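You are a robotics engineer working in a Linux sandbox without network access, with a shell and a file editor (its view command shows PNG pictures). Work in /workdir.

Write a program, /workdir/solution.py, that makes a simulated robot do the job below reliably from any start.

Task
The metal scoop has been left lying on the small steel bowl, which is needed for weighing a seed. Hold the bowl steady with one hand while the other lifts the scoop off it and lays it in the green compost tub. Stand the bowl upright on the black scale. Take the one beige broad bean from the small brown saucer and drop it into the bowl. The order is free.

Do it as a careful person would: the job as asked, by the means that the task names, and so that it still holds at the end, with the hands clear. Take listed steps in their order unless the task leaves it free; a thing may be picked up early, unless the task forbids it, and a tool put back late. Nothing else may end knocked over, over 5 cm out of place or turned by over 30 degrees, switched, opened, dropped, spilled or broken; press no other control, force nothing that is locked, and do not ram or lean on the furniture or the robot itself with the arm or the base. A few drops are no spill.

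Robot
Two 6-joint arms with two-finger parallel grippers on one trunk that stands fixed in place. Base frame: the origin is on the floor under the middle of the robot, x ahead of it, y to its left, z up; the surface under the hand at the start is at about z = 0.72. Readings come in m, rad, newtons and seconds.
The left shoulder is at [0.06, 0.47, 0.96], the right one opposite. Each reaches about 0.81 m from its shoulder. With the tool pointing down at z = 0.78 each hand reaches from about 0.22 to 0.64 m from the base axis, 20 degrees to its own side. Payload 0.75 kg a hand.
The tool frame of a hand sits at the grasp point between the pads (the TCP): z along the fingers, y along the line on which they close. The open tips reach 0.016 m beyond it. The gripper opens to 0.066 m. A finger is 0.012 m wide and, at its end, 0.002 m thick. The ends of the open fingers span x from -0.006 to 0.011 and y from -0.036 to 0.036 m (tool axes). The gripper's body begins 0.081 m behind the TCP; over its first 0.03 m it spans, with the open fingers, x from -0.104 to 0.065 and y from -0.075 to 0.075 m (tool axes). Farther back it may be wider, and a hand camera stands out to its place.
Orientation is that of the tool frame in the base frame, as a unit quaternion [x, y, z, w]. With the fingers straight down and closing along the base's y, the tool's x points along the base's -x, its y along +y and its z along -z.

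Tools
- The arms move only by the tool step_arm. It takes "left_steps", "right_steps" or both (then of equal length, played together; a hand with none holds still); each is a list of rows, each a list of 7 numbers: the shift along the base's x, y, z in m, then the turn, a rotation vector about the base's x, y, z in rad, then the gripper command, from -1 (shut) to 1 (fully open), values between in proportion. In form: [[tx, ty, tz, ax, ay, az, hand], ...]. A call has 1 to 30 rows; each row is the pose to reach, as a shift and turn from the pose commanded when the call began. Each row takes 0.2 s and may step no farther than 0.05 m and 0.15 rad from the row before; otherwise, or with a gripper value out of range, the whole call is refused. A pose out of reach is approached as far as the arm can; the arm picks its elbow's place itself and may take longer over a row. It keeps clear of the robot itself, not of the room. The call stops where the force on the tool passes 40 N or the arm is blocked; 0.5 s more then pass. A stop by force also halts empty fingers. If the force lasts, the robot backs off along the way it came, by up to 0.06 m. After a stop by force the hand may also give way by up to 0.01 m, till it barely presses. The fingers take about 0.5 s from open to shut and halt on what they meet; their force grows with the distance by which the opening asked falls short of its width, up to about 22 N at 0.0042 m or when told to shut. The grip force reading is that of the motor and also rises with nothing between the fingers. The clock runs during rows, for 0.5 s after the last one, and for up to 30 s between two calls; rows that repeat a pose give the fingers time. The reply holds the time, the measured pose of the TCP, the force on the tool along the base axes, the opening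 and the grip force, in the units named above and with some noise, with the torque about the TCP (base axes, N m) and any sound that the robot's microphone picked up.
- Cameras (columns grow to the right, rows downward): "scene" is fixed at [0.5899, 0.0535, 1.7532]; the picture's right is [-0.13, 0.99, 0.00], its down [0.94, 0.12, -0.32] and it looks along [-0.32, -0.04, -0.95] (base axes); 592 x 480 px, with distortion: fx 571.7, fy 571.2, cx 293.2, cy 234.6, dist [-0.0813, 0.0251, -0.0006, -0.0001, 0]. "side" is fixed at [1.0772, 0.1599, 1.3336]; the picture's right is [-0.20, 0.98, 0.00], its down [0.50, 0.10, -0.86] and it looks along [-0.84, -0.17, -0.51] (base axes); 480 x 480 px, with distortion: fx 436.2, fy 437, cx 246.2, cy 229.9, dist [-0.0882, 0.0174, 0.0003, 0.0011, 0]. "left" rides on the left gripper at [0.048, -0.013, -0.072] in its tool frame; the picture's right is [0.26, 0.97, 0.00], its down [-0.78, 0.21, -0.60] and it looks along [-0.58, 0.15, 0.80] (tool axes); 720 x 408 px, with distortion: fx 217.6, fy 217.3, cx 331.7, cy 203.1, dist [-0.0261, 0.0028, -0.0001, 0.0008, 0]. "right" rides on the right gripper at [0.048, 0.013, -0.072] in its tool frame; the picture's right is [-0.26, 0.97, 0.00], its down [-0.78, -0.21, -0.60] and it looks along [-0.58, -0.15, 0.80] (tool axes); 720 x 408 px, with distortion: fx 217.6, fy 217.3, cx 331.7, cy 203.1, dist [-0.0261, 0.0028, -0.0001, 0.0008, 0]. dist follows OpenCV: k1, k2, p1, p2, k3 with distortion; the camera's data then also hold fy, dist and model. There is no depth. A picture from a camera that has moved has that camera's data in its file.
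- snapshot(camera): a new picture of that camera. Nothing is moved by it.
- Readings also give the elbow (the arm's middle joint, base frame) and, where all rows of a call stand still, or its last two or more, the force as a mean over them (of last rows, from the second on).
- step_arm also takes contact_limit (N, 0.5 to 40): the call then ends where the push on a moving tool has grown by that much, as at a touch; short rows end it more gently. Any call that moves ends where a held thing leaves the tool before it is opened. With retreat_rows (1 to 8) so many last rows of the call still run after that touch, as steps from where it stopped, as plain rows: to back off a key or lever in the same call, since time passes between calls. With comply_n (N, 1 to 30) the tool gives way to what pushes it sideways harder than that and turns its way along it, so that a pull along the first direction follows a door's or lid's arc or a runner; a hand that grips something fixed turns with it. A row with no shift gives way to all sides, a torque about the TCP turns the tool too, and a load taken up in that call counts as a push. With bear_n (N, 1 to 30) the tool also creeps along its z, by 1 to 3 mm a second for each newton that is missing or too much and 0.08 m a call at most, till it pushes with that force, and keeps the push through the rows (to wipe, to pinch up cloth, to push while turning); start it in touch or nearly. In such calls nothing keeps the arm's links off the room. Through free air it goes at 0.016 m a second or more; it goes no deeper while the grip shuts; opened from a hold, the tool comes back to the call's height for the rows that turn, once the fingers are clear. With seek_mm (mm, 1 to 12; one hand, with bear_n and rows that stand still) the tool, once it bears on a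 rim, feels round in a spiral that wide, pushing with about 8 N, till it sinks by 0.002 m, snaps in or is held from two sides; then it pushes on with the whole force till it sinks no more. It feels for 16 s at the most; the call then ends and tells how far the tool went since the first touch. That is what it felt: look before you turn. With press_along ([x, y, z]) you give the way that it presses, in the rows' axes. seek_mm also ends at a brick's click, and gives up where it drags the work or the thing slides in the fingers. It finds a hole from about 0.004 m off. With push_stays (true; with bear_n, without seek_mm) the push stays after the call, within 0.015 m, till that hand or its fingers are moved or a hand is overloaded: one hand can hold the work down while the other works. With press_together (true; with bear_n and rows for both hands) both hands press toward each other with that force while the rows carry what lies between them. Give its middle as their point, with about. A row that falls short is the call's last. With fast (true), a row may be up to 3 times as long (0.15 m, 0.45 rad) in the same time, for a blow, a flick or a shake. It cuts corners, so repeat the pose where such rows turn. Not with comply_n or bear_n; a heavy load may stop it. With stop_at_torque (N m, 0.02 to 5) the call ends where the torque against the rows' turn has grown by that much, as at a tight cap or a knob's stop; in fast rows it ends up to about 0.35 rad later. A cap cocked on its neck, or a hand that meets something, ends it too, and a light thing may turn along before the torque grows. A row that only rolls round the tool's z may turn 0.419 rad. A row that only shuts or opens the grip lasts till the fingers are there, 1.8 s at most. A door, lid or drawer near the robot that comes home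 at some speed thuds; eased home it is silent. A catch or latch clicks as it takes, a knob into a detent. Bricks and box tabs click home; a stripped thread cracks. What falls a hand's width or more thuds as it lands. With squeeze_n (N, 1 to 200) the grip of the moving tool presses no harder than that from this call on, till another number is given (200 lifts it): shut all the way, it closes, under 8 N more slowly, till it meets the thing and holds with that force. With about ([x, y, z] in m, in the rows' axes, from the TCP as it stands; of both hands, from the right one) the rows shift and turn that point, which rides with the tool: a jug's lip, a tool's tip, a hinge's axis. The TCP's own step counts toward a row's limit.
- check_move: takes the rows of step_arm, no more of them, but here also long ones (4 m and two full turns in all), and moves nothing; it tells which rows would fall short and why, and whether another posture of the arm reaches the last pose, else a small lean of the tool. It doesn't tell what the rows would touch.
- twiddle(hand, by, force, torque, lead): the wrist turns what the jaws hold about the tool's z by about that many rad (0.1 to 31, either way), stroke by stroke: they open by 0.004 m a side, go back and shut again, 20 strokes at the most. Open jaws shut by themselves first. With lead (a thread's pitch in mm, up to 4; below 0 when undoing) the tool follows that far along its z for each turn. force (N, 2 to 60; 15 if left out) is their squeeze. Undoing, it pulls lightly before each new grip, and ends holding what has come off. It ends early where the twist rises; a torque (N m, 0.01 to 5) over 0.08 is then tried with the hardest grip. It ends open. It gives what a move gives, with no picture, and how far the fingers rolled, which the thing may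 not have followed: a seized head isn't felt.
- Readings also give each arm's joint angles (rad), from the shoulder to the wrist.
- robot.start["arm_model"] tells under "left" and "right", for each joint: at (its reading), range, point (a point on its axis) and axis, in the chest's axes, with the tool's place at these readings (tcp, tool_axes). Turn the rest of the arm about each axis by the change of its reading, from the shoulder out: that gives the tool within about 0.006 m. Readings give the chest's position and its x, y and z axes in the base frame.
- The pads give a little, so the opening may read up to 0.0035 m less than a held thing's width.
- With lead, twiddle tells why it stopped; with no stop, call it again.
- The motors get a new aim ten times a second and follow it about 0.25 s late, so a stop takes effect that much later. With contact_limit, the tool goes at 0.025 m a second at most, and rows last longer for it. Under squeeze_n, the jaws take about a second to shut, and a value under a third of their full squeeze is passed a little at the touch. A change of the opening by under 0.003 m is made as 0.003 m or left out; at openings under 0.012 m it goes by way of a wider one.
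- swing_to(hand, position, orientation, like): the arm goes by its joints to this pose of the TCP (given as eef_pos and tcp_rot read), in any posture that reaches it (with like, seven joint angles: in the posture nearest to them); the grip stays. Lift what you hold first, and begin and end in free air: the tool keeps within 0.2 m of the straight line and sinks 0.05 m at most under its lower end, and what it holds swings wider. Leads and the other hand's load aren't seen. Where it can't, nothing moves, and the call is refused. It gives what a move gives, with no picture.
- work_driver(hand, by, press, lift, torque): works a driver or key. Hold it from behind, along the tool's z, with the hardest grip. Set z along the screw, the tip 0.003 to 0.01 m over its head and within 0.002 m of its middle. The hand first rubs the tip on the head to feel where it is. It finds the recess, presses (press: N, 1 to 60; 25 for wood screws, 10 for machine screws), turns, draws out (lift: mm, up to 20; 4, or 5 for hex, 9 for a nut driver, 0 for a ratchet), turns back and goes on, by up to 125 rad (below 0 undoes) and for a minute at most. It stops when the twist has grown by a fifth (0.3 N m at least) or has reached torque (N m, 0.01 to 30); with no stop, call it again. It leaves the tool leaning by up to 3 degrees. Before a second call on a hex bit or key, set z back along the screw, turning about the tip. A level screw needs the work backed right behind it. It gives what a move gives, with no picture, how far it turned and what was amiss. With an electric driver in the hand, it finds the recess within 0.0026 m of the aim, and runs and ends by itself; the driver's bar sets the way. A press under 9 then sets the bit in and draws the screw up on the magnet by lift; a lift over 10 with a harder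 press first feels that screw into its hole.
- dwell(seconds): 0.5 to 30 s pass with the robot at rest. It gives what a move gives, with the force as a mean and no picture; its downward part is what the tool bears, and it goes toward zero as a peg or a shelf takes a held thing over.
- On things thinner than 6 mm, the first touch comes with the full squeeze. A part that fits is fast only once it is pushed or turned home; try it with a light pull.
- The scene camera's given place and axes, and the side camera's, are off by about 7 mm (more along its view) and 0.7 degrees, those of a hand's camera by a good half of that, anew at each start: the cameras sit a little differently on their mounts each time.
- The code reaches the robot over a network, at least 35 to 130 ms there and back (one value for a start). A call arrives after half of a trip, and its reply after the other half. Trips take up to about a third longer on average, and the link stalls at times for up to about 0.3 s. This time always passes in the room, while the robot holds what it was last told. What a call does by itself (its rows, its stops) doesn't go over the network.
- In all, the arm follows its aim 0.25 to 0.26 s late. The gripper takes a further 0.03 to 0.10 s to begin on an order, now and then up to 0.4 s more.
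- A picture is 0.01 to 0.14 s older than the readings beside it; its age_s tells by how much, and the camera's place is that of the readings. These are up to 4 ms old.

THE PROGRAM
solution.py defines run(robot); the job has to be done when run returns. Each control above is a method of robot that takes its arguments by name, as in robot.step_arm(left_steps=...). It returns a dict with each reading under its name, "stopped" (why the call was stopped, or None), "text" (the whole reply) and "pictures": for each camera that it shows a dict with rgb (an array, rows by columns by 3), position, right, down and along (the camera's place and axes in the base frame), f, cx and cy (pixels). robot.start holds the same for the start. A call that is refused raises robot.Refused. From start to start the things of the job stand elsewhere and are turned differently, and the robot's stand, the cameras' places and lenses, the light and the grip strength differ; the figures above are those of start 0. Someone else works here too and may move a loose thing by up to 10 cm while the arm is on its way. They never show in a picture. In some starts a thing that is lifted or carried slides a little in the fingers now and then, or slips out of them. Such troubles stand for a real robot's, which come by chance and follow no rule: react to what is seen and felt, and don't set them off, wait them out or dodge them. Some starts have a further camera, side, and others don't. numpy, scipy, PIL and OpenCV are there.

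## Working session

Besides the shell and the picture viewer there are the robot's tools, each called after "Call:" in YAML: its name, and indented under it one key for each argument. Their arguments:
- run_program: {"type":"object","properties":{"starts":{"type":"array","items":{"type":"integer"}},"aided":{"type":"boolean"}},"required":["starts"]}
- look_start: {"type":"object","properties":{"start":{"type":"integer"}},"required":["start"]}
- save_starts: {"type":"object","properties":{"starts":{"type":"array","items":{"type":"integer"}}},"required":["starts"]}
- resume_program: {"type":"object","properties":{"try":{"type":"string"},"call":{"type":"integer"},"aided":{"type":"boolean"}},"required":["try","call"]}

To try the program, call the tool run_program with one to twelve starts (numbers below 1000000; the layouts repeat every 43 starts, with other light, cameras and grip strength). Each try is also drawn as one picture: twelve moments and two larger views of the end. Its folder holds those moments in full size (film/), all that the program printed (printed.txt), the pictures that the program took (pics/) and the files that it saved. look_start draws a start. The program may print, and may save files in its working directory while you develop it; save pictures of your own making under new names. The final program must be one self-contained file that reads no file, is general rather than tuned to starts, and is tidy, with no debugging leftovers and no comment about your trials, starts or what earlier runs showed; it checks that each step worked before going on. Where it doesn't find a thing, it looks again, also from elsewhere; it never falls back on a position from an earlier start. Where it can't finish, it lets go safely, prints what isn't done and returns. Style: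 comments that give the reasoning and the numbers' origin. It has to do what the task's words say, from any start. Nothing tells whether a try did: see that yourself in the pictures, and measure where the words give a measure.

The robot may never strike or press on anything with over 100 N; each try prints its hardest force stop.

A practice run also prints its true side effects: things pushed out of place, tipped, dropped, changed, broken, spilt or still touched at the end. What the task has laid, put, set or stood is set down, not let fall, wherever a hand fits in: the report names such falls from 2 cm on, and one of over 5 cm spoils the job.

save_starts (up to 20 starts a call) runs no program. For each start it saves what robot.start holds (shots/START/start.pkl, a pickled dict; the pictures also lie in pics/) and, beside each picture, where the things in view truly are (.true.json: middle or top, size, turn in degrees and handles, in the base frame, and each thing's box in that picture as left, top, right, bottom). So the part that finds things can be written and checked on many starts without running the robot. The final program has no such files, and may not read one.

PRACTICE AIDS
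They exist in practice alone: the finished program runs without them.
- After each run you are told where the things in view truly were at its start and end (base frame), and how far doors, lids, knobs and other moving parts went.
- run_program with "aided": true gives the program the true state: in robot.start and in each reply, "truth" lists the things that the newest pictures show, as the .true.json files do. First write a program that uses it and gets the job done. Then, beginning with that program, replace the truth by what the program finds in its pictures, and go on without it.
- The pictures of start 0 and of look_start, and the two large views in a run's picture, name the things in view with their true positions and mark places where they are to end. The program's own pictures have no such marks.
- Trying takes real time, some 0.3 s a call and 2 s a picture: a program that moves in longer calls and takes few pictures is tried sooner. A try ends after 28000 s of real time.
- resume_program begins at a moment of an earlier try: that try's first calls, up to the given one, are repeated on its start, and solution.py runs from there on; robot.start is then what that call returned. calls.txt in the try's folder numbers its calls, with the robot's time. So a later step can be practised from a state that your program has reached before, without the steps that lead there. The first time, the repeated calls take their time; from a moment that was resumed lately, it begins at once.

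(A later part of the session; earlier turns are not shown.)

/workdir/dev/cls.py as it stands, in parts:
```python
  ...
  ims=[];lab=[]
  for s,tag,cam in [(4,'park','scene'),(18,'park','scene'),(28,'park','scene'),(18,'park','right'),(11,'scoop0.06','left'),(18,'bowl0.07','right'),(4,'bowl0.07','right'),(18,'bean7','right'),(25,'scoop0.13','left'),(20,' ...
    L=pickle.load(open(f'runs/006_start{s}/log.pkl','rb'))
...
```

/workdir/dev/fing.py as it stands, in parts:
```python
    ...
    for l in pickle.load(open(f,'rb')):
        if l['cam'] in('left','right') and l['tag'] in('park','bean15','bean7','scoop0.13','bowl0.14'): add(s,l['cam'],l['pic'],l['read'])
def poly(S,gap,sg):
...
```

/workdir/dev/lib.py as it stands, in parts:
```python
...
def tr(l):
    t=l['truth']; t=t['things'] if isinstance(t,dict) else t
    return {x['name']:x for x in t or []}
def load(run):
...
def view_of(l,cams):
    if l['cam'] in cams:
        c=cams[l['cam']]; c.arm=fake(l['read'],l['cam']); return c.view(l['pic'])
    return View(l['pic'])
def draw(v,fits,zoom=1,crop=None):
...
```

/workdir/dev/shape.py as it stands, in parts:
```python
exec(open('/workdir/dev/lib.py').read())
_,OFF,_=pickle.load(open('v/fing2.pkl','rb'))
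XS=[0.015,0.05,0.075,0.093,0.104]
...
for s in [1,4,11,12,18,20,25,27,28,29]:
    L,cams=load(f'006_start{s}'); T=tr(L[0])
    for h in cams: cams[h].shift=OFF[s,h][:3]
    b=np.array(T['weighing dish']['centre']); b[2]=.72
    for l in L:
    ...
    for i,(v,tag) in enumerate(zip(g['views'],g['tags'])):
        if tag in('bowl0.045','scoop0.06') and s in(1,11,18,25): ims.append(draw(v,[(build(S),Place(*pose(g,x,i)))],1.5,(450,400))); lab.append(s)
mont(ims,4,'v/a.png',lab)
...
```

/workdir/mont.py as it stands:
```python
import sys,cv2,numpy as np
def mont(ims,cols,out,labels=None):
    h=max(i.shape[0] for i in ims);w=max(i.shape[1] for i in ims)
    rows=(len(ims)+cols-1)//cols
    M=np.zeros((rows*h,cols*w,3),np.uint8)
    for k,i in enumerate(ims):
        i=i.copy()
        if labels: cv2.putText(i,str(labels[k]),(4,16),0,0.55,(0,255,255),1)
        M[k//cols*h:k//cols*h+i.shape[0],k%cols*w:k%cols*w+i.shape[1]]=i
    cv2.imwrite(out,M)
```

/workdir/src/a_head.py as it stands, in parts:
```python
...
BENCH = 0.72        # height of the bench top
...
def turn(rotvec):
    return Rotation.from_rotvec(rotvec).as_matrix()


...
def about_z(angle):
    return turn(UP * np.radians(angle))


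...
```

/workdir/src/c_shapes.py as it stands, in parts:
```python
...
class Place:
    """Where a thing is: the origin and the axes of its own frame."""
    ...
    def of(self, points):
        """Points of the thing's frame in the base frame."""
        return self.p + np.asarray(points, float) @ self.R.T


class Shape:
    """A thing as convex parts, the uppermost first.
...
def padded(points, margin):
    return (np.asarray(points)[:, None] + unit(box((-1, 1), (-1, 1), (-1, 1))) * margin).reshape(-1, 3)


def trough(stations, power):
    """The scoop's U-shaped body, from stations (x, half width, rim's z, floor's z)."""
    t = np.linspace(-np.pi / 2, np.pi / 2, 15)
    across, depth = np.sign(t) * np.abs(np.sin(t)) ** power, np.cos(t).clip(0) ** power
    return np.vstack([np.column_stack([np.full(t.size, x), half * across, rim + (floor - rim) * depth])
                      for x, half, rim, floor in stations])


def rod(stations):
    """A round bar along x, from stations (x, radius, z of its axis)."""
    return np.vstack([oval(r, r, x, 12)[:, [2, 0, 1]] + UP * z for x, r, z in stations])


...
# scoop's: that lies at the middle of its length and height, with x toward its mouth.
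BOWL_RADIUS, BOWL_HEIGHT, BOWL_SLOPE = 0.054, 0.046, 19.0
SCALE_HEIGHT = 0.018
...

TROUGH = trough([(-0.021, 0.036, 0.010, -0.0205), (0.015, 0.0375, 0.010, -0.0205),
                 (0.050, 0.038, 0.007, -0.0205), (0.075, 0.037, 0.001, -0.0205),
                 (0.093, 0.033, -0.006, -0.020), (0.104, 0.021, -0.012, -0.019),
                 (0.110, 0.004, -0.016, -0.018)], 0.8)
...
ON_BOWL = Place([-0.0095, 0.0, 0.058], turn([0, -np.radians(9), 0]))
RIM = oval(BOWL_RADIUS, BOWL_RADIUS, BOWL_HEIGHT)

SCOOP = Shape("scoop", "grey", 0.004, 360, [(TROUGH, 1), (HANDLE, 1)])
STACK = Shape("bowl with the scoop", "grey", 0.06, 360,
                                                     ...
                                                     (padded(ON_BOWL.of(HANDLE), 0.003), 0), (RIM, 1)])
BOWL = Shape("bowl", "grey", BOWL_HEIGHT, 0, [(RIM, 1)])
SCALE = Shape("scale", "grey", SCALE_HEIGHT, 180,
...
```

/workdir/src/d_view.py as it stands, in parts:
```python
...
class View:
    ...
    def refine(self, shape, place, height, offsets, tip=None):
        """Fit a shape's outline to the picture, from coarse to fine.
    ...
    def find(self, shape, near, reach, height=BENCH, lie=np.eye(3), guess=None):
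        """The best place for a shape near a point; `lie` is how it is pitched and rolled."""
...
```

View /workdir/v/a.png

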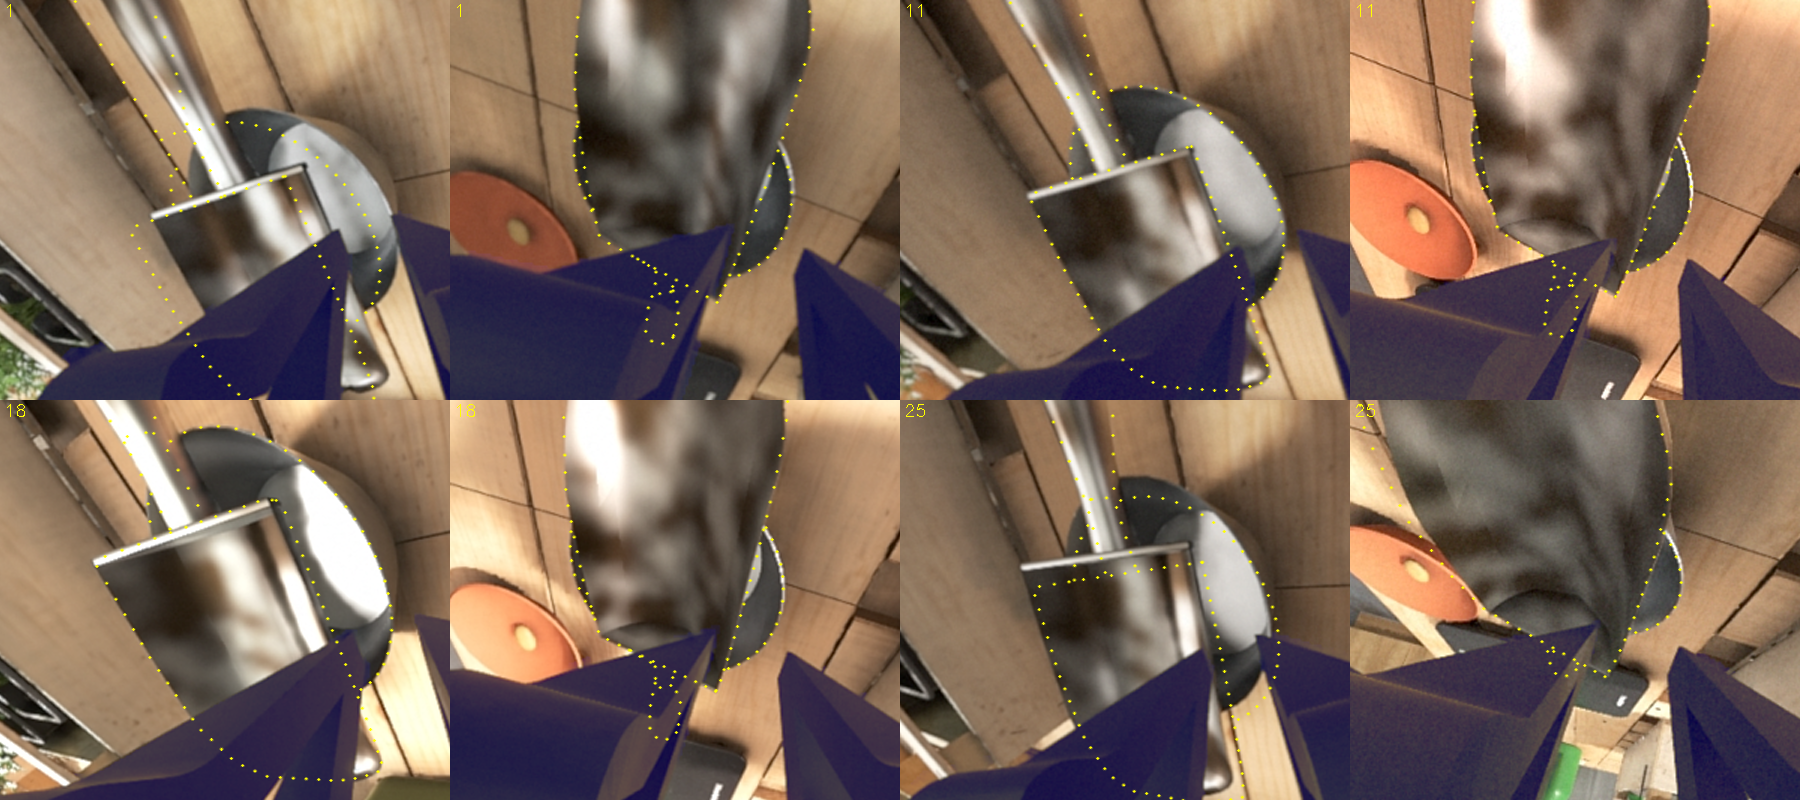

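```bash
cd /workdir && python - <<'E'
s=open('src/c_shapes.py').read()
old=s[s.index("TROUGH = trough("):s.index("RIM = oval")]
new='''TROUGH = trough([(-0.0202, 0.035, 0.0144), (0.015, 0.0369, 0.0153), (0.05, 0.0374, 0.014), (0.075, 0.0362, 0.0087),
                 (0.093, 0.0329, 0.0), (0.104, 0.0208, -0.0095), (0.11, 0.005, -0.0128)])
NECK = rod([(-0.0202, 0.006, 0.0055), (-0.045, 0.006, 0.006)])
HANDLE = rod([(-0.045, 0.006, 0.006), (-0.07, 0.0097, 0.005), (-0.0995, 0.0104, 0.0065),
              (-0.106, 0.0076, 0.007), (-0.109, 0.001, 0.0075)])
# On the bowl the scoop rests with its mouth raised by 9 degrees, rolled by 13 to its left.
ON_BOWL = Place([-0.0095, -0.0023, 0.058], about_z(2) @ turn([0, -np.radians(9), 0]) @ turn([-np.radians(12.7), 0, 0]))
'''
s=s.replace(old,new)
old=s[s.index("def trough("):s.index("def rod(")]
new='''def trough(stations):
    """The scoop's half-round body, from stations (x, half width, z of the rim)."""
    t = np.linspace(-np.pi / 2, np.pi / 2, 15)
    floors = np.interp([x for x, _, _ in stations], [0.075, 0.11], [-0.0205, -0.0138])
    return np.vstack([np.column_stack([np.full(t.size, x), half * np.sin(t), rim + (floor - rim) * np.cos(t)])
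                      for (x, half, rim), floor in zip(stations, floors)])


'''
s=s.replace(old,new)
old=s[s.index("SCOOP = Shape("):s.index("BOWL = Shape(\"bowl\", \"grey\", BOWL_HEIGHT, 0, [(RIM")]
new='''SCOOP = Shape("scoop", "grey", 0.006, 360, [(TROUGH, 1), (HANDLE, 1), (NECK, 1)])
STACK = Shape("bowl with the scoop", "grey", 0.064, 360, [(ON_BOWL.of(part), 1) for part, _ in SCOOP.parts] + [(RIM, 1)])
COVERED_BOWL = Shape("bowl", "grey", BOWL_HEIGHT, 0,
                     [(padded(ON_BOWL.of(part), 0.003), 0) for part, _ in SCOOP.parts] + [(RIM, 1)])
'''
s=s.replace(old,new).replace("BOWL_SLOPE = 0.054,","BOWL_SLOPE = 0.0545,")
open('src/c_shapes.py','w').write(s)
E
cat > dev/v2.py <<'E'
exec(open('/workdir/dev/lib.py').read())
S,OFF,_=pickle.load(open('v/fing2.pkl','rb'))
ims=[];lab=[];out=[]
for s in [1,4,11,12,18,20,25,27,28,29]:
    L,cams=load(f'006_start{s}'); T=tr(L[0])
    for h in cams: cams[h].shift=OFF[s,h][:3]
    b=np.array(T['weighing dish']['centre']); b[2]=.72; o=f'{s:2d} '
    for l in L:
        if not l['tag'].startswith(('bowl','scoop')): continue
        v=view_of(l,cams)
        if l['tag'] in('bowl0.14','scoop0.13'): f=v.find(STACK,b,.1,guess=Place(b+[.01,-.01,0],about_z(90))); o+='\n   '
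        else: f=max([v.refine(STACK,f,BENCH,oo,f.tip) for oo in([12,6,3,1.5],[6,3,1.5])],key=lambda f:f.score)
        o+=f"|{np.round((f.p-b)*1000).astype(int)}{np.round(np.degrees(f.tip)).astype(int)} {f.yaw-90:.0f} q{f.quality:.2f}"
        if l['tag'] in('bowl0.14','bowl0.045') and s in(1,4,25,28): ims.append(draw(v,[(STACK,f)],1.5,(450,400))); lab.append(s)
    print(o)
mont(ims,4,'v/a.png',lab)
E
time python dev/v2.py
```

```text
 1 
   |[ 1 13  9][2 0] 4 q0.57|[-4 11  2][0 0] 4 q0.52|[-4 10  2][1 0] 4 q0.53
   |[-3 -7  1][-1 -1] -5 q0.58|[-2 -5  0][-1 -1] -5 q0.57|[-3 -4  1][-2 -1] -5 q0.59
 4 
   |[-4  8 -2][0 1] -4 q0.57|[-3 -1  0][2 2] -5 q0.55|[-4 -1 -1][2 1] -4 q0.56
   |[ 3 -4  5][-1 -1] -2 q0.56|[ 2 -3  3][-2 -2] -2 q0.55|[ 3 -4  3][-2 -2] -2 q0.52
11 
   |[ 2 -2 -5][0 0] 1 q0.56|[ 2 -3 -4][0 0] 1 q0.54|[ 2 -3 -4][-1  0] 0 q0.54
   |[-2  1 -2][ 0 -1] -5 q0.59|[-2  6 -2][-1 -2] -6 q0.61|[-2  6 -2][-1 -1] -6 q0.63
12 
   |[-3 12  0][0 0] 1 q0.57|[-8 12  0][ 0 -1] 1 q0.50|[-8 12  0][0 0] 1 q0.51
   |[  0 -13   0][-1 -2] -2 q0.60|[ -2 -10  -2][-2 -3] -2 q0.59|[-2 -6 -2][-3 -3] -2 q0.61
18 
   |[  2 -16  -3][1 0] 1 q0.58|[ 5 -9 -3][-1  0] 1 q0.57|[ 6 -9 -3][-2  0] -0 q0.56
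   |[-1 -5  1][1 0] -0 q0.53|[-3  3  1][-2 -1] -1 q0.61|[-3  1  2][-1 -1] -1 q0.62
20 
   |[ 8 11  1][0 0] 1 q0.58|[ 3 15  2][ 0 -1] 2 q0.54|[ 2 15  0][ 0 -1] 2 q0.52
   |[ 6  8 -2][1 1] -0 q0.57|[ 5 13 -2][-1  0] -0 q0.58|[ 5 12 -2][-1  0] -1 q0.59
25 
   |[-15  10  -5][1 2] -4 q0.55|[-9 -5 -5][2 3] -8 q0.46|[-8 -7 -6][2 3] -7 q0.48
   |[ 6 -2  8][-1  1] 1 q0.60|[ 4 -4  7][-1  0] 1 q0.55|[ 5 -4  6][-1  1] 1 q0.50
27 
   |[ 3 13  4][ 0 -2] -0 q0.57|[-4 15  5][ 1 -2] 0 q0.57|[-6 16  2][ 1 -3] 2 q0.56
   |[-2  2 -4][ 1 -1] -5 q0.56|[-3  5 -3][ 0 -2] -6 q0.59|[-3  6 -2][ 0 -2] -6 q0.60
28 
   |[-11   2  -8][0 1] -1 q0.49|[-7 -5 -8][1 2] -2 q0.49|[-5 -6 -7][1 2] -1 q0.52
   |[-6 -6 -8][ 2 -4] -6 q0.55|[-5 -1 -9][ 1 -5] -5 q0.54|[ -5   1 -10][ 0 -5] -5 q0.55
29 
   |[-9  5 -8][0 1] -2 q0.54|[-4 -5 -6][1 3] -3 q0.49|[-3 -6 -5][2 3] -4 q0.50
   |[ 0 -4 -7][ 2 -2] -1 q0.54|[-4  2 -5][ 1 -4] -2 q0.59|[-4  3 -5][ 0 -4] -2 q0.61
real	0m30.579s
user	0m30.367s
sys	0m0.380s
```

View /workdir/v/a.png

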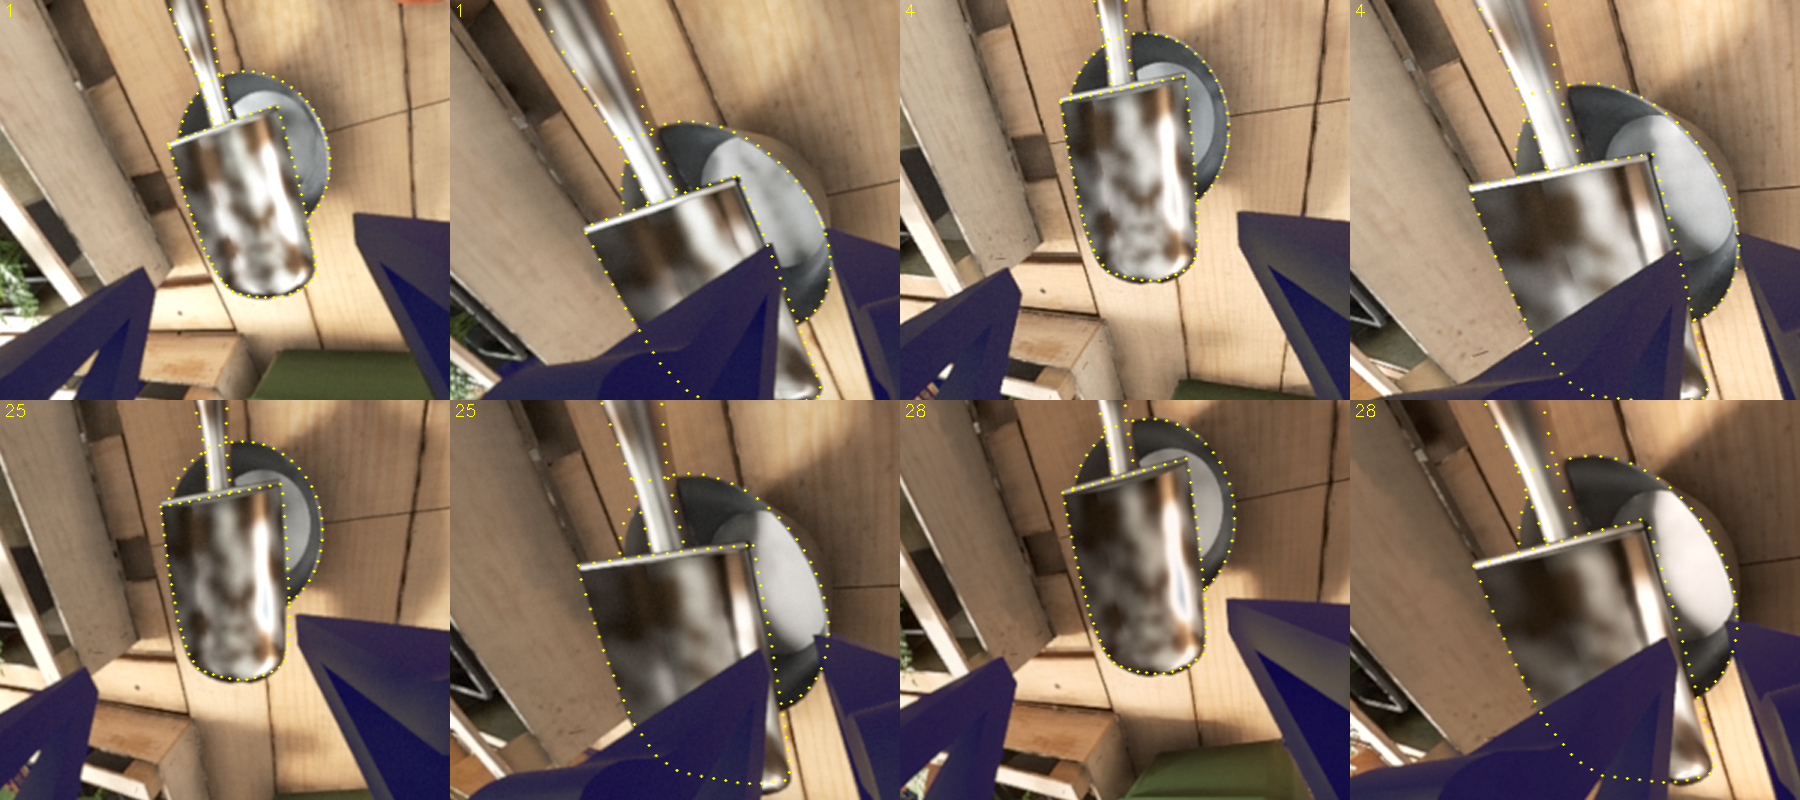

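```bash
cd /workdir && ls -la . src dev runs && cat src/a_head.py src/b_arm.py src/z_debug.py
```

```text
.:
total 68
drwxr-xr-x  9 agent agent  4096 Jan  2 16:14 .
drwxr-xr-x 22 root  root   4096 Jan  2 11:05 ..
drwxr-xr-x  2 agent agent  4096 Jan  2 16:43 dev
-rw-r--r--  1 agent agent   833 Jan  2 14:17 lst.py
-rw-r--r--  1 agent agent   428 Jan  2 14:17 mont.py
drwxr-xr-x  2 agent agent  4096 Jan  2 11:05 pics
drwxr-xr-x 17 agent agent  4096 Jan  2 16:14 runs
drwxr-xr-x 34 agent agent  4096 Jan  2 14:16 shots
-rw-r--r--  1 agent agent 16426 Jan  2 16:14 solution.py
drwxr-xr-x  2 agent agent  4096 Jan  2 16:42 src
drwxr-xr-x  3 agent agent  4096 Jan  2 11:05 start0
drwxr-xr-x  2 agent agent  4096 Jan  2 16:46 v

dev:
total 104
drwxr-xr-x 2 agent agent 4096 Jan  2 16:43 .
drwxr-xr-x 9 agent agent 4096 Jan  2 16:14 ..
-rw-r--r-- 1 agent agent 1778 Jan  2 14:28 ba2.py
-rw-r--r-- 1 agent agent 5578 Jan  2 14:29 ba3.py
-rw-r--r-- 1 agent agent 1455 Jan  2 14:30 ba4.py
-rw-r--r-- 1 agent agent 3457 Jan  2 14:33 base.py
-rw-r--r-- 1 agent agent 1416 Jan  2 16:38 cls.py
-rw-r--r-- 1 agent agent  939 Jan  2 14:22 e1.py
-rw-r--r-- 1 agent agent 1725 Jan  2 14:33 e2.py
-rw-r--r-- 1 agent agent 2353 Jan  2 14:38 e3.py
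-rw-r--r-- 1 agent agent  912 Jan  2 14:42 e4.py
-rw-r--r-- 1 agent agent 4529 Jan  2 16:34 fing.py
-rw-r--r-- 1 agent agent 2436 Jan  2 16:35 fing2.py
-rw-r--r-- 1 agent agent  963 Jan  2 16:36 fing3.py
-rw-r--r-- 1 agent agent 1189 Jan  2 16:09 fr.py
-rw-r--r-- 1 agent agent 1854 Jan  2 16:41 lib.py
-rw-r--r-- 1 agent agent 3305 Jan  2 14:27 sfm.py
-rw-r--r-- 1 agent agent 4672 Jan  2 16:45 shape.py
-rw-r--r-- 1 agent agent  454 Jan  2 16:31 show.py
-rw-r--r-- 1 agent agent 4924 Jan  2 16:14 t1.py
-rw-r--r-- 1 agent agent  846 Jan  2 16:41 v1.py
-rw-r--r-- 1 agent agent  938 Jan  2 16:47 v2.py

runs:
total 68
drwxr-xr-x 17 agent agent 4096 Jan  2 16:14 .
drwxr-xr-x  9 agent agent 4096 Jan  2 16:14 ..
drwxr-xr-x  4 agent agent 4096 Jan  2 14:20 003_start0
drwxr-xr-x  4 agent agent 4096 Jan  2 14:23 004_start2
drwxr-xr-x  4 agent agent 4096 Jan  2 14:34 005_start7
drwxr-xr-x  4 agent agent 4096 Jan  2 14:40 006_start1
drwxr-xr-x  4 agent agent 4096 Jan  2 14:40 006_start11
drwxr-xr-x  4 agent agent 4096 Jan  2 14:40 006_start12
drwxr-xr-x  4 agent agent 4096 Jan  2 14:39 006_start18
drwxr-xr-x  4 agent agent 4096 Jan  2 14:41 006_start20
drwxr-xr-x  4 agent agent 4096 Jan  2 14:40 006_start25
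drwxr-xr-x  4 agent agent 4096 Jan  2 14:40 006_start27
drwxr-xr-x  4 agent agent 4096 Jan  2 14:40 006_start28
drwxr-xr-x  4 agent agent 4096 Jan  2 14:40 006_start29
drwxr-xr-x  4 agent agent 4096 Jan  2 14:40 006_start4
drwxr-xr-x  4 agent agent 4096 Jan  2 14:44 007_start25
drwxr-xr-x  4 agent agent 4096 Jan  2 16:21 008_start0

src:
total 52
drwxr-xr-x 2 agent agent  4096 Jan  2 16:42 .
drwxr-xr-x 9 agent agent  4096 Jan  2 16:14 ..
-rw-r--r-- 1 agent agent  2237 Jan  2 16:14 a_head.py
-rw-r--r-- 1 agent agent  8490 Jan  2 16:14 b_arm.py
-rw-r--r-- 1 agent agent  5262 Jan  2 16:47 c_shapes.py
-rw-r--r-- 1 agent agent 14648 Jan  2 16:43 d_view.py
-rw-r--r-- 1 agent agent   775 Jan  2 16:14 z_debug.py
"""Clear the scoop off the bowl, stand the bowl on the scale and put the bean into it.

The right hand pinches the bowl's rim and keeps it while the left hand pinches the
scoop's side wall, lifts the scoop off and lays it in the tub. The right hand then
carries the bowl to the scale and fetches the bean.

Lengths are in metres and angles in degrees unless a name says otherwise.
"""
import cv2
import numpy as np
from scipy.spatial.transform import Rotation

UP = np.array([0.0, 0.0, 1.0])
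BENCH = 0.72        # height of the bench top


class Trouble(Exception):
    """A step that did not work; the text says what was seen or felt."""


# ---------------------------------------------------------------- geometry

def unit(v):
    v = np.asarray(v, float)
    return v / np.linalg.norm(v, axis=-1, keepdims=True)


def turn(rotvec):
    return Rotation.from_rotvec(rotvec).as_matrix()


def rotvec(matrix):
    return Rotation.from_matrix(matrix).as_rotvec()


def about_z(angle):
    return turn(UP * np.radians(angle))


def heading(azimuth):
    """The level unit vector at this angle from the base's x."""
    return about_z(azimuth)[:, 0]


def azimuth_of(v):
    return np.degrees(np.arctan2(v[1], v[0]))


def wrap(angle, period=360.0):
    return (angle + period / 2) % period - period / 2


def tool_frame(fingers, camera_side):
    """Tool axes with z along `fingers` and x, the camera's side, nearest to `camera_side`."""
    z = unit(fingers)
    x = unit(camera_side - z * (z @ camera_side))
    return np.column_stack([x, np.cross(z, x), z])


def leaning(azimuth, lean, camera_azimuth):
    """A hand that points down, its wrist tipped by `lean` toward `azimuth`."""
    back = UP * np.cos(np.radians(lean)) + heading(azimuth) * np.sin(np.radians(lean))
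    return tool_frame(-back, heading(camera_azimuth))


def astride(outward, slope, lean, up=UP):
    """A hand astride a wall that flares toward `outward` by `slope`.

    The wrist is tipped along the wall by `lean`, toward the camera's side.
    """
    along = np.cross(up, outward)
    slope, lean = np.radians([slope, lean])
    wall = up * np.cos(slope) + outward * np.sin(slope)
    return tool_frame(-(wall * np.cos(lean) + along * np.sin(lean)), along)


# ---------------------------------------------------------------- moving an arm

OPEN = 0.066        # widest opening of the fingers
TIP = 0.016         # the fingertips lie this far beyond the TCP
JOINTS = [0, 1, 3, 4, 5, 6]     # the third of the seven listed joints is fixed


class Arm:
    """One arm, moved along straight lines with its joints' friction made up for.

    A joint rests anywhere within a band about its command, and while it moves it trails
    at the band's edge. At the shoulder that band is worth 3 cm at the fingertips. So each
    joint is commanded ahead of its path by half the band, and the band's middle, which
    shifts with posture and load, is learnt from every move.
    """

    # Half the bands in rad, waist to wrist: a tenth under what to-and-fro moves measure,
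    # so that a correction falls short rather than overshoots.
    PLAY = np.array([0.004, 0.024, 0.011, 0.003, 0.007, 0.005])

    def __init__(self, robot, side):
        self.robot, self.side = robot, side
        start = robot.start
        model = start["arm_model"][side]
        chest, axes = np.array(start["chest position"]), np.array(start["chest axes"])
        self.rest = np.array(model["at"])[JOINTS]
        self.limits = np.array(model["range"])[JOINTS]
        self.points = chest + np.array(model["point"])[JOINTS] @ axes
        self.axes = unit(np.array(model["axis"])[JOINTS] @ axes)
        self.rest_p = chest + np.array(model["tcp"]) @ axes
        self.rest_R = Rotation.from_matrix((np.array(model["tool_axes"]) @ axes).T).as_matrix()
        self.shoulder = self.points[1]
        self.sense(start)
        self.aim = self.p, self.R           # the pose last commanded
        self.bias = np.zeros(6)             # command minus reading at the bands' middle
        self.way = np.zeros(6)              # the way that each joint last turned
        self.opening = OPEN

    def sense(self, reply):
        def reading(name):
            return np.array(reply[f"{self.side}_{name}"], float)
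        self.p = reading("eef_pos")
        self.R = Rotation.from_quat(reading("tcp_rot")).as_matrix()
        self.gap = float(reading("finger_gap"))
        self.force = reading("force")
        # The joint readings are coarser than the tool's, so they only seed the angles.
        seed = reading("joint angles")[JOINTS]
        self.q = self.inverse(self.p, self.R, seed, margin=-1.0)
        if self.q is None:
            self.q = seed

    def forward(self, q):
        """The tool's place, its axes and the Jacobian at these joint angles."""
        R, shift = np.eye(3), np.zeros(3)
        axes, points = [], []
        for axis, point, step in zip(self.axes, self.points, turn(self.axes * (q - self.rest)[:, None])):
            axes.append(R @ axis)
            points.append(R @ point + shift)
            shift = shift + R @ (point - step @ point)
            R = R @ step
        p = R @ self.rest_p + shift
        return p, R @ self.rest_R, np.hstack([np.cross(axes, p - np.array(points)), axes]).T

    def inverse(self, p, R, seed, margin=0.06):
        """The joint angles near `seed` for a pose, or None if it is out of their range."""
        q = np.array(seed)
        for _ in range(60):
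            at, axes, jacobian = self.forward(q)
            miss = np.r_[p - at, rotvec(R @ axes.T)]
            if np.abs(miss).max() < 2e-5:
                inside = (q > self.limits[:, 0] + margin) & (q < self.limits[:, 1] - margin)
                return q if inside.all() else None
            step = jacobian.T @ np.linalg.solve(jacobian @ jacobian.T + 1e-6 * np.eye(6), miss)
            q += step / max(1.0, np.abs(step).max() / 0.3)
        return None

    def line(self, p, R, speed, origin=None):
        """Joint angles, row by row, along the straight line to a pose; None if it has a gap.

        The line starts and ends slowly, since a joint that arrives fast coasts on.
        """
        p0, R0, q = origin or (self.p, self.R, self.q)
        swing = rotvec(R @ R0.T)
        rows = int(np.ceil(1.5 * max(np.linalg.norm(p - p0) / speed, np.linalg.norm(swing) / 0.5) / 0.2)) + 1
        path = []
        for share in (1 - np.cos(np.linspace(0, np.pi, rows + 1)[1:])) / 2:
            before, q = q, self.inverse(p0 + (p - p0) * share, turn(swing * share) @ R0, q)
            if q is None or np.abs(q - before).max() > 0.6:
                return None
            path.append(q)
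        return path

    def play(self, path, learn=True):
        """Follow a path of joint angles. Returns why it was stopped, or None."""
        poses, start, turned_at = [self.aim], self.q, self.q.copy()
        peak = self.q.copy()
        for q in path:
            # A joint changes its way only for more than 1 mrad: half a millimetre at most.
            back = ((q - peak) * self.way < -0.001) | ((self.way == 0) & (np.abs(q - peak) > 0.001))
            turned_at = np.where(back, peak, turned_at)
            self.way = np.where(back, np.sign(q - peak), self.way)
            peak = np.where((q - peak) * self.way > 0, q, peak)
            command = q + self.bias + self.way * self.PLAY
            p, R, _ = self.forward(command)
            p0, R0 = poses[-1]
            swing = rotvec(R @ R0.T)
            parts = int(max(np.linalg.norm(p - p0) / 0.048, np.linalg.norm(swing) / 0.145)) + 1
            poses += [(p0 + (p - p0) * k / parts, turn(swing * k / parts) @ R0) for k in range(1, parts + 1)]
        poses = poses[1:] + [poses[-1]]
        for first in range(0, len(poses), 30):
            stopped = self.send(poses[first:first + 30])
            if stopped:
                return stopped
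        if learn:
            lag = command - self.q
            edge = lag - self.way * self.PLAY
            slid = ((self.q - start) * self.way > 0.001) | (np.abs(path[-1] - turned_at) > 2 * self.PLAY)
            self.bias = np.where(slid, edge, np.clip(self.bias, lag - self.PLAY, lag + self.PLAY))
        return None

    def send(self, poses, **options):
        p0, R0 = self.aim
        hand = 2 * self.opening / OPEN - 1
        rows = [[*map(float, p - p0), *map(float, rotvec(R @ R0.T)), float(hand)] for p, R in poses]
        reply = self.robot.step_arm(**{f"{self.side}_steps": rows}, **options)
        self.sense(reply)
        self.aim = poses[-1]
        TEXT(self, reply)
        # Friction and sag leave the tool 3 cm off its command at most. Beyond that, or after
        # a stop, the robot has given up the command and holds the pose that it got to.
        if reply["stopped"] or np.linalg.norm(self.aim[0] - self.p) > 0.06:
            self.aim, self.bias, self.way = (self.p, self.R), np.zeros(6), np.zeros(6)
            return reply["stopped"] or "fell short"
        return None

    def go(self, p, R=None, speed=0.15, within=None):
        """Go straight to a pose; with `within`, correct until it is read that near."""
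        p, R = np.asarray(p, float), self.R if R is None else R
        for _ in range(4):
            path = self.line(p, R, speed)
            if path is None:
                raise Trouble(f"the {self.side} hand does not reach {np.round(p, 3)}")
            stopped = self.play(path)
            MOVE(self, p, R)
            if stopped:
                raise Trouble(f"the {self.side} arm was stopped: {stopped}")
            if within is None or np.linalg.norm(self.p - p) < within:
                break

    def lower(self, p, R, beyond, way=-UP):
        """Go on from the pose (p, R) in 2 mm steps until something bears the hand.

        The arm is soft, so a few millimetres of command beyond a touch are only a newton
        or two. The touch shows as the tool falling behind. Returns whether it came.
        """
        lag = (p - self.p) @ way
        for depth in np.arange(0.002, beyond + 0.0061, 0.002):
            q = self.inverse(p + way * depth, R, self.q)
            if q is None or self.play([q], learn=False):
                raise Trouble(f"the {self.side} hand was stopped on its way down")
            behind = (p + way * depth - self.p) @ way
            LOWER(self, depth, behind)
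            lag = min(lag, behind)
            if behind - max(lag, 0.0) > 0.005:
                return True
        return False

    def grip(self, opening, squeeze=200):
        """Set the fingers and give them time; 200 N stands for no limit on the squeeze."""
        self.opening = opening
        self.send([self.aim] * 6, squeeze_n=squeeze)
        return self.gap


import pickle
np.set_printoptions(precision=1, suppress=True, linewidth=200)
LOG = []
LAST = {}
def TEXT(arm, reply):
    LAST.update({k: v for k, v in reply.items() if k not in ('pictures', 'text', 'truth')})
    extra = [l for l in reply['text'].split('\n') if not l.startswith(('left', 'right', 'chest', 't:'))]
    if extra or reply['stopped']: print('   TEXT', reply['stopped'], extra)
def MOVE(arm, p, R):
    print(f"  {arm.side[0]} t={LAST['t']:.0f} to", p * 1000, 'err', (arm.p - p) * 1000, 'deg', np.degrees(rotvec(arm.R @ R.T)), 'bias', np.round(arm.bias * 1000), 'way', arm.way.astype(int), 'F', arm.force, 'gap', round(arm.gap * 1000, 1))
def LOWER(arm, depth, behind):
    print(f"    lower {depth*1000:.0f} behind {behind*1000:.1f}", arm.p * 1000, arm.force)
```

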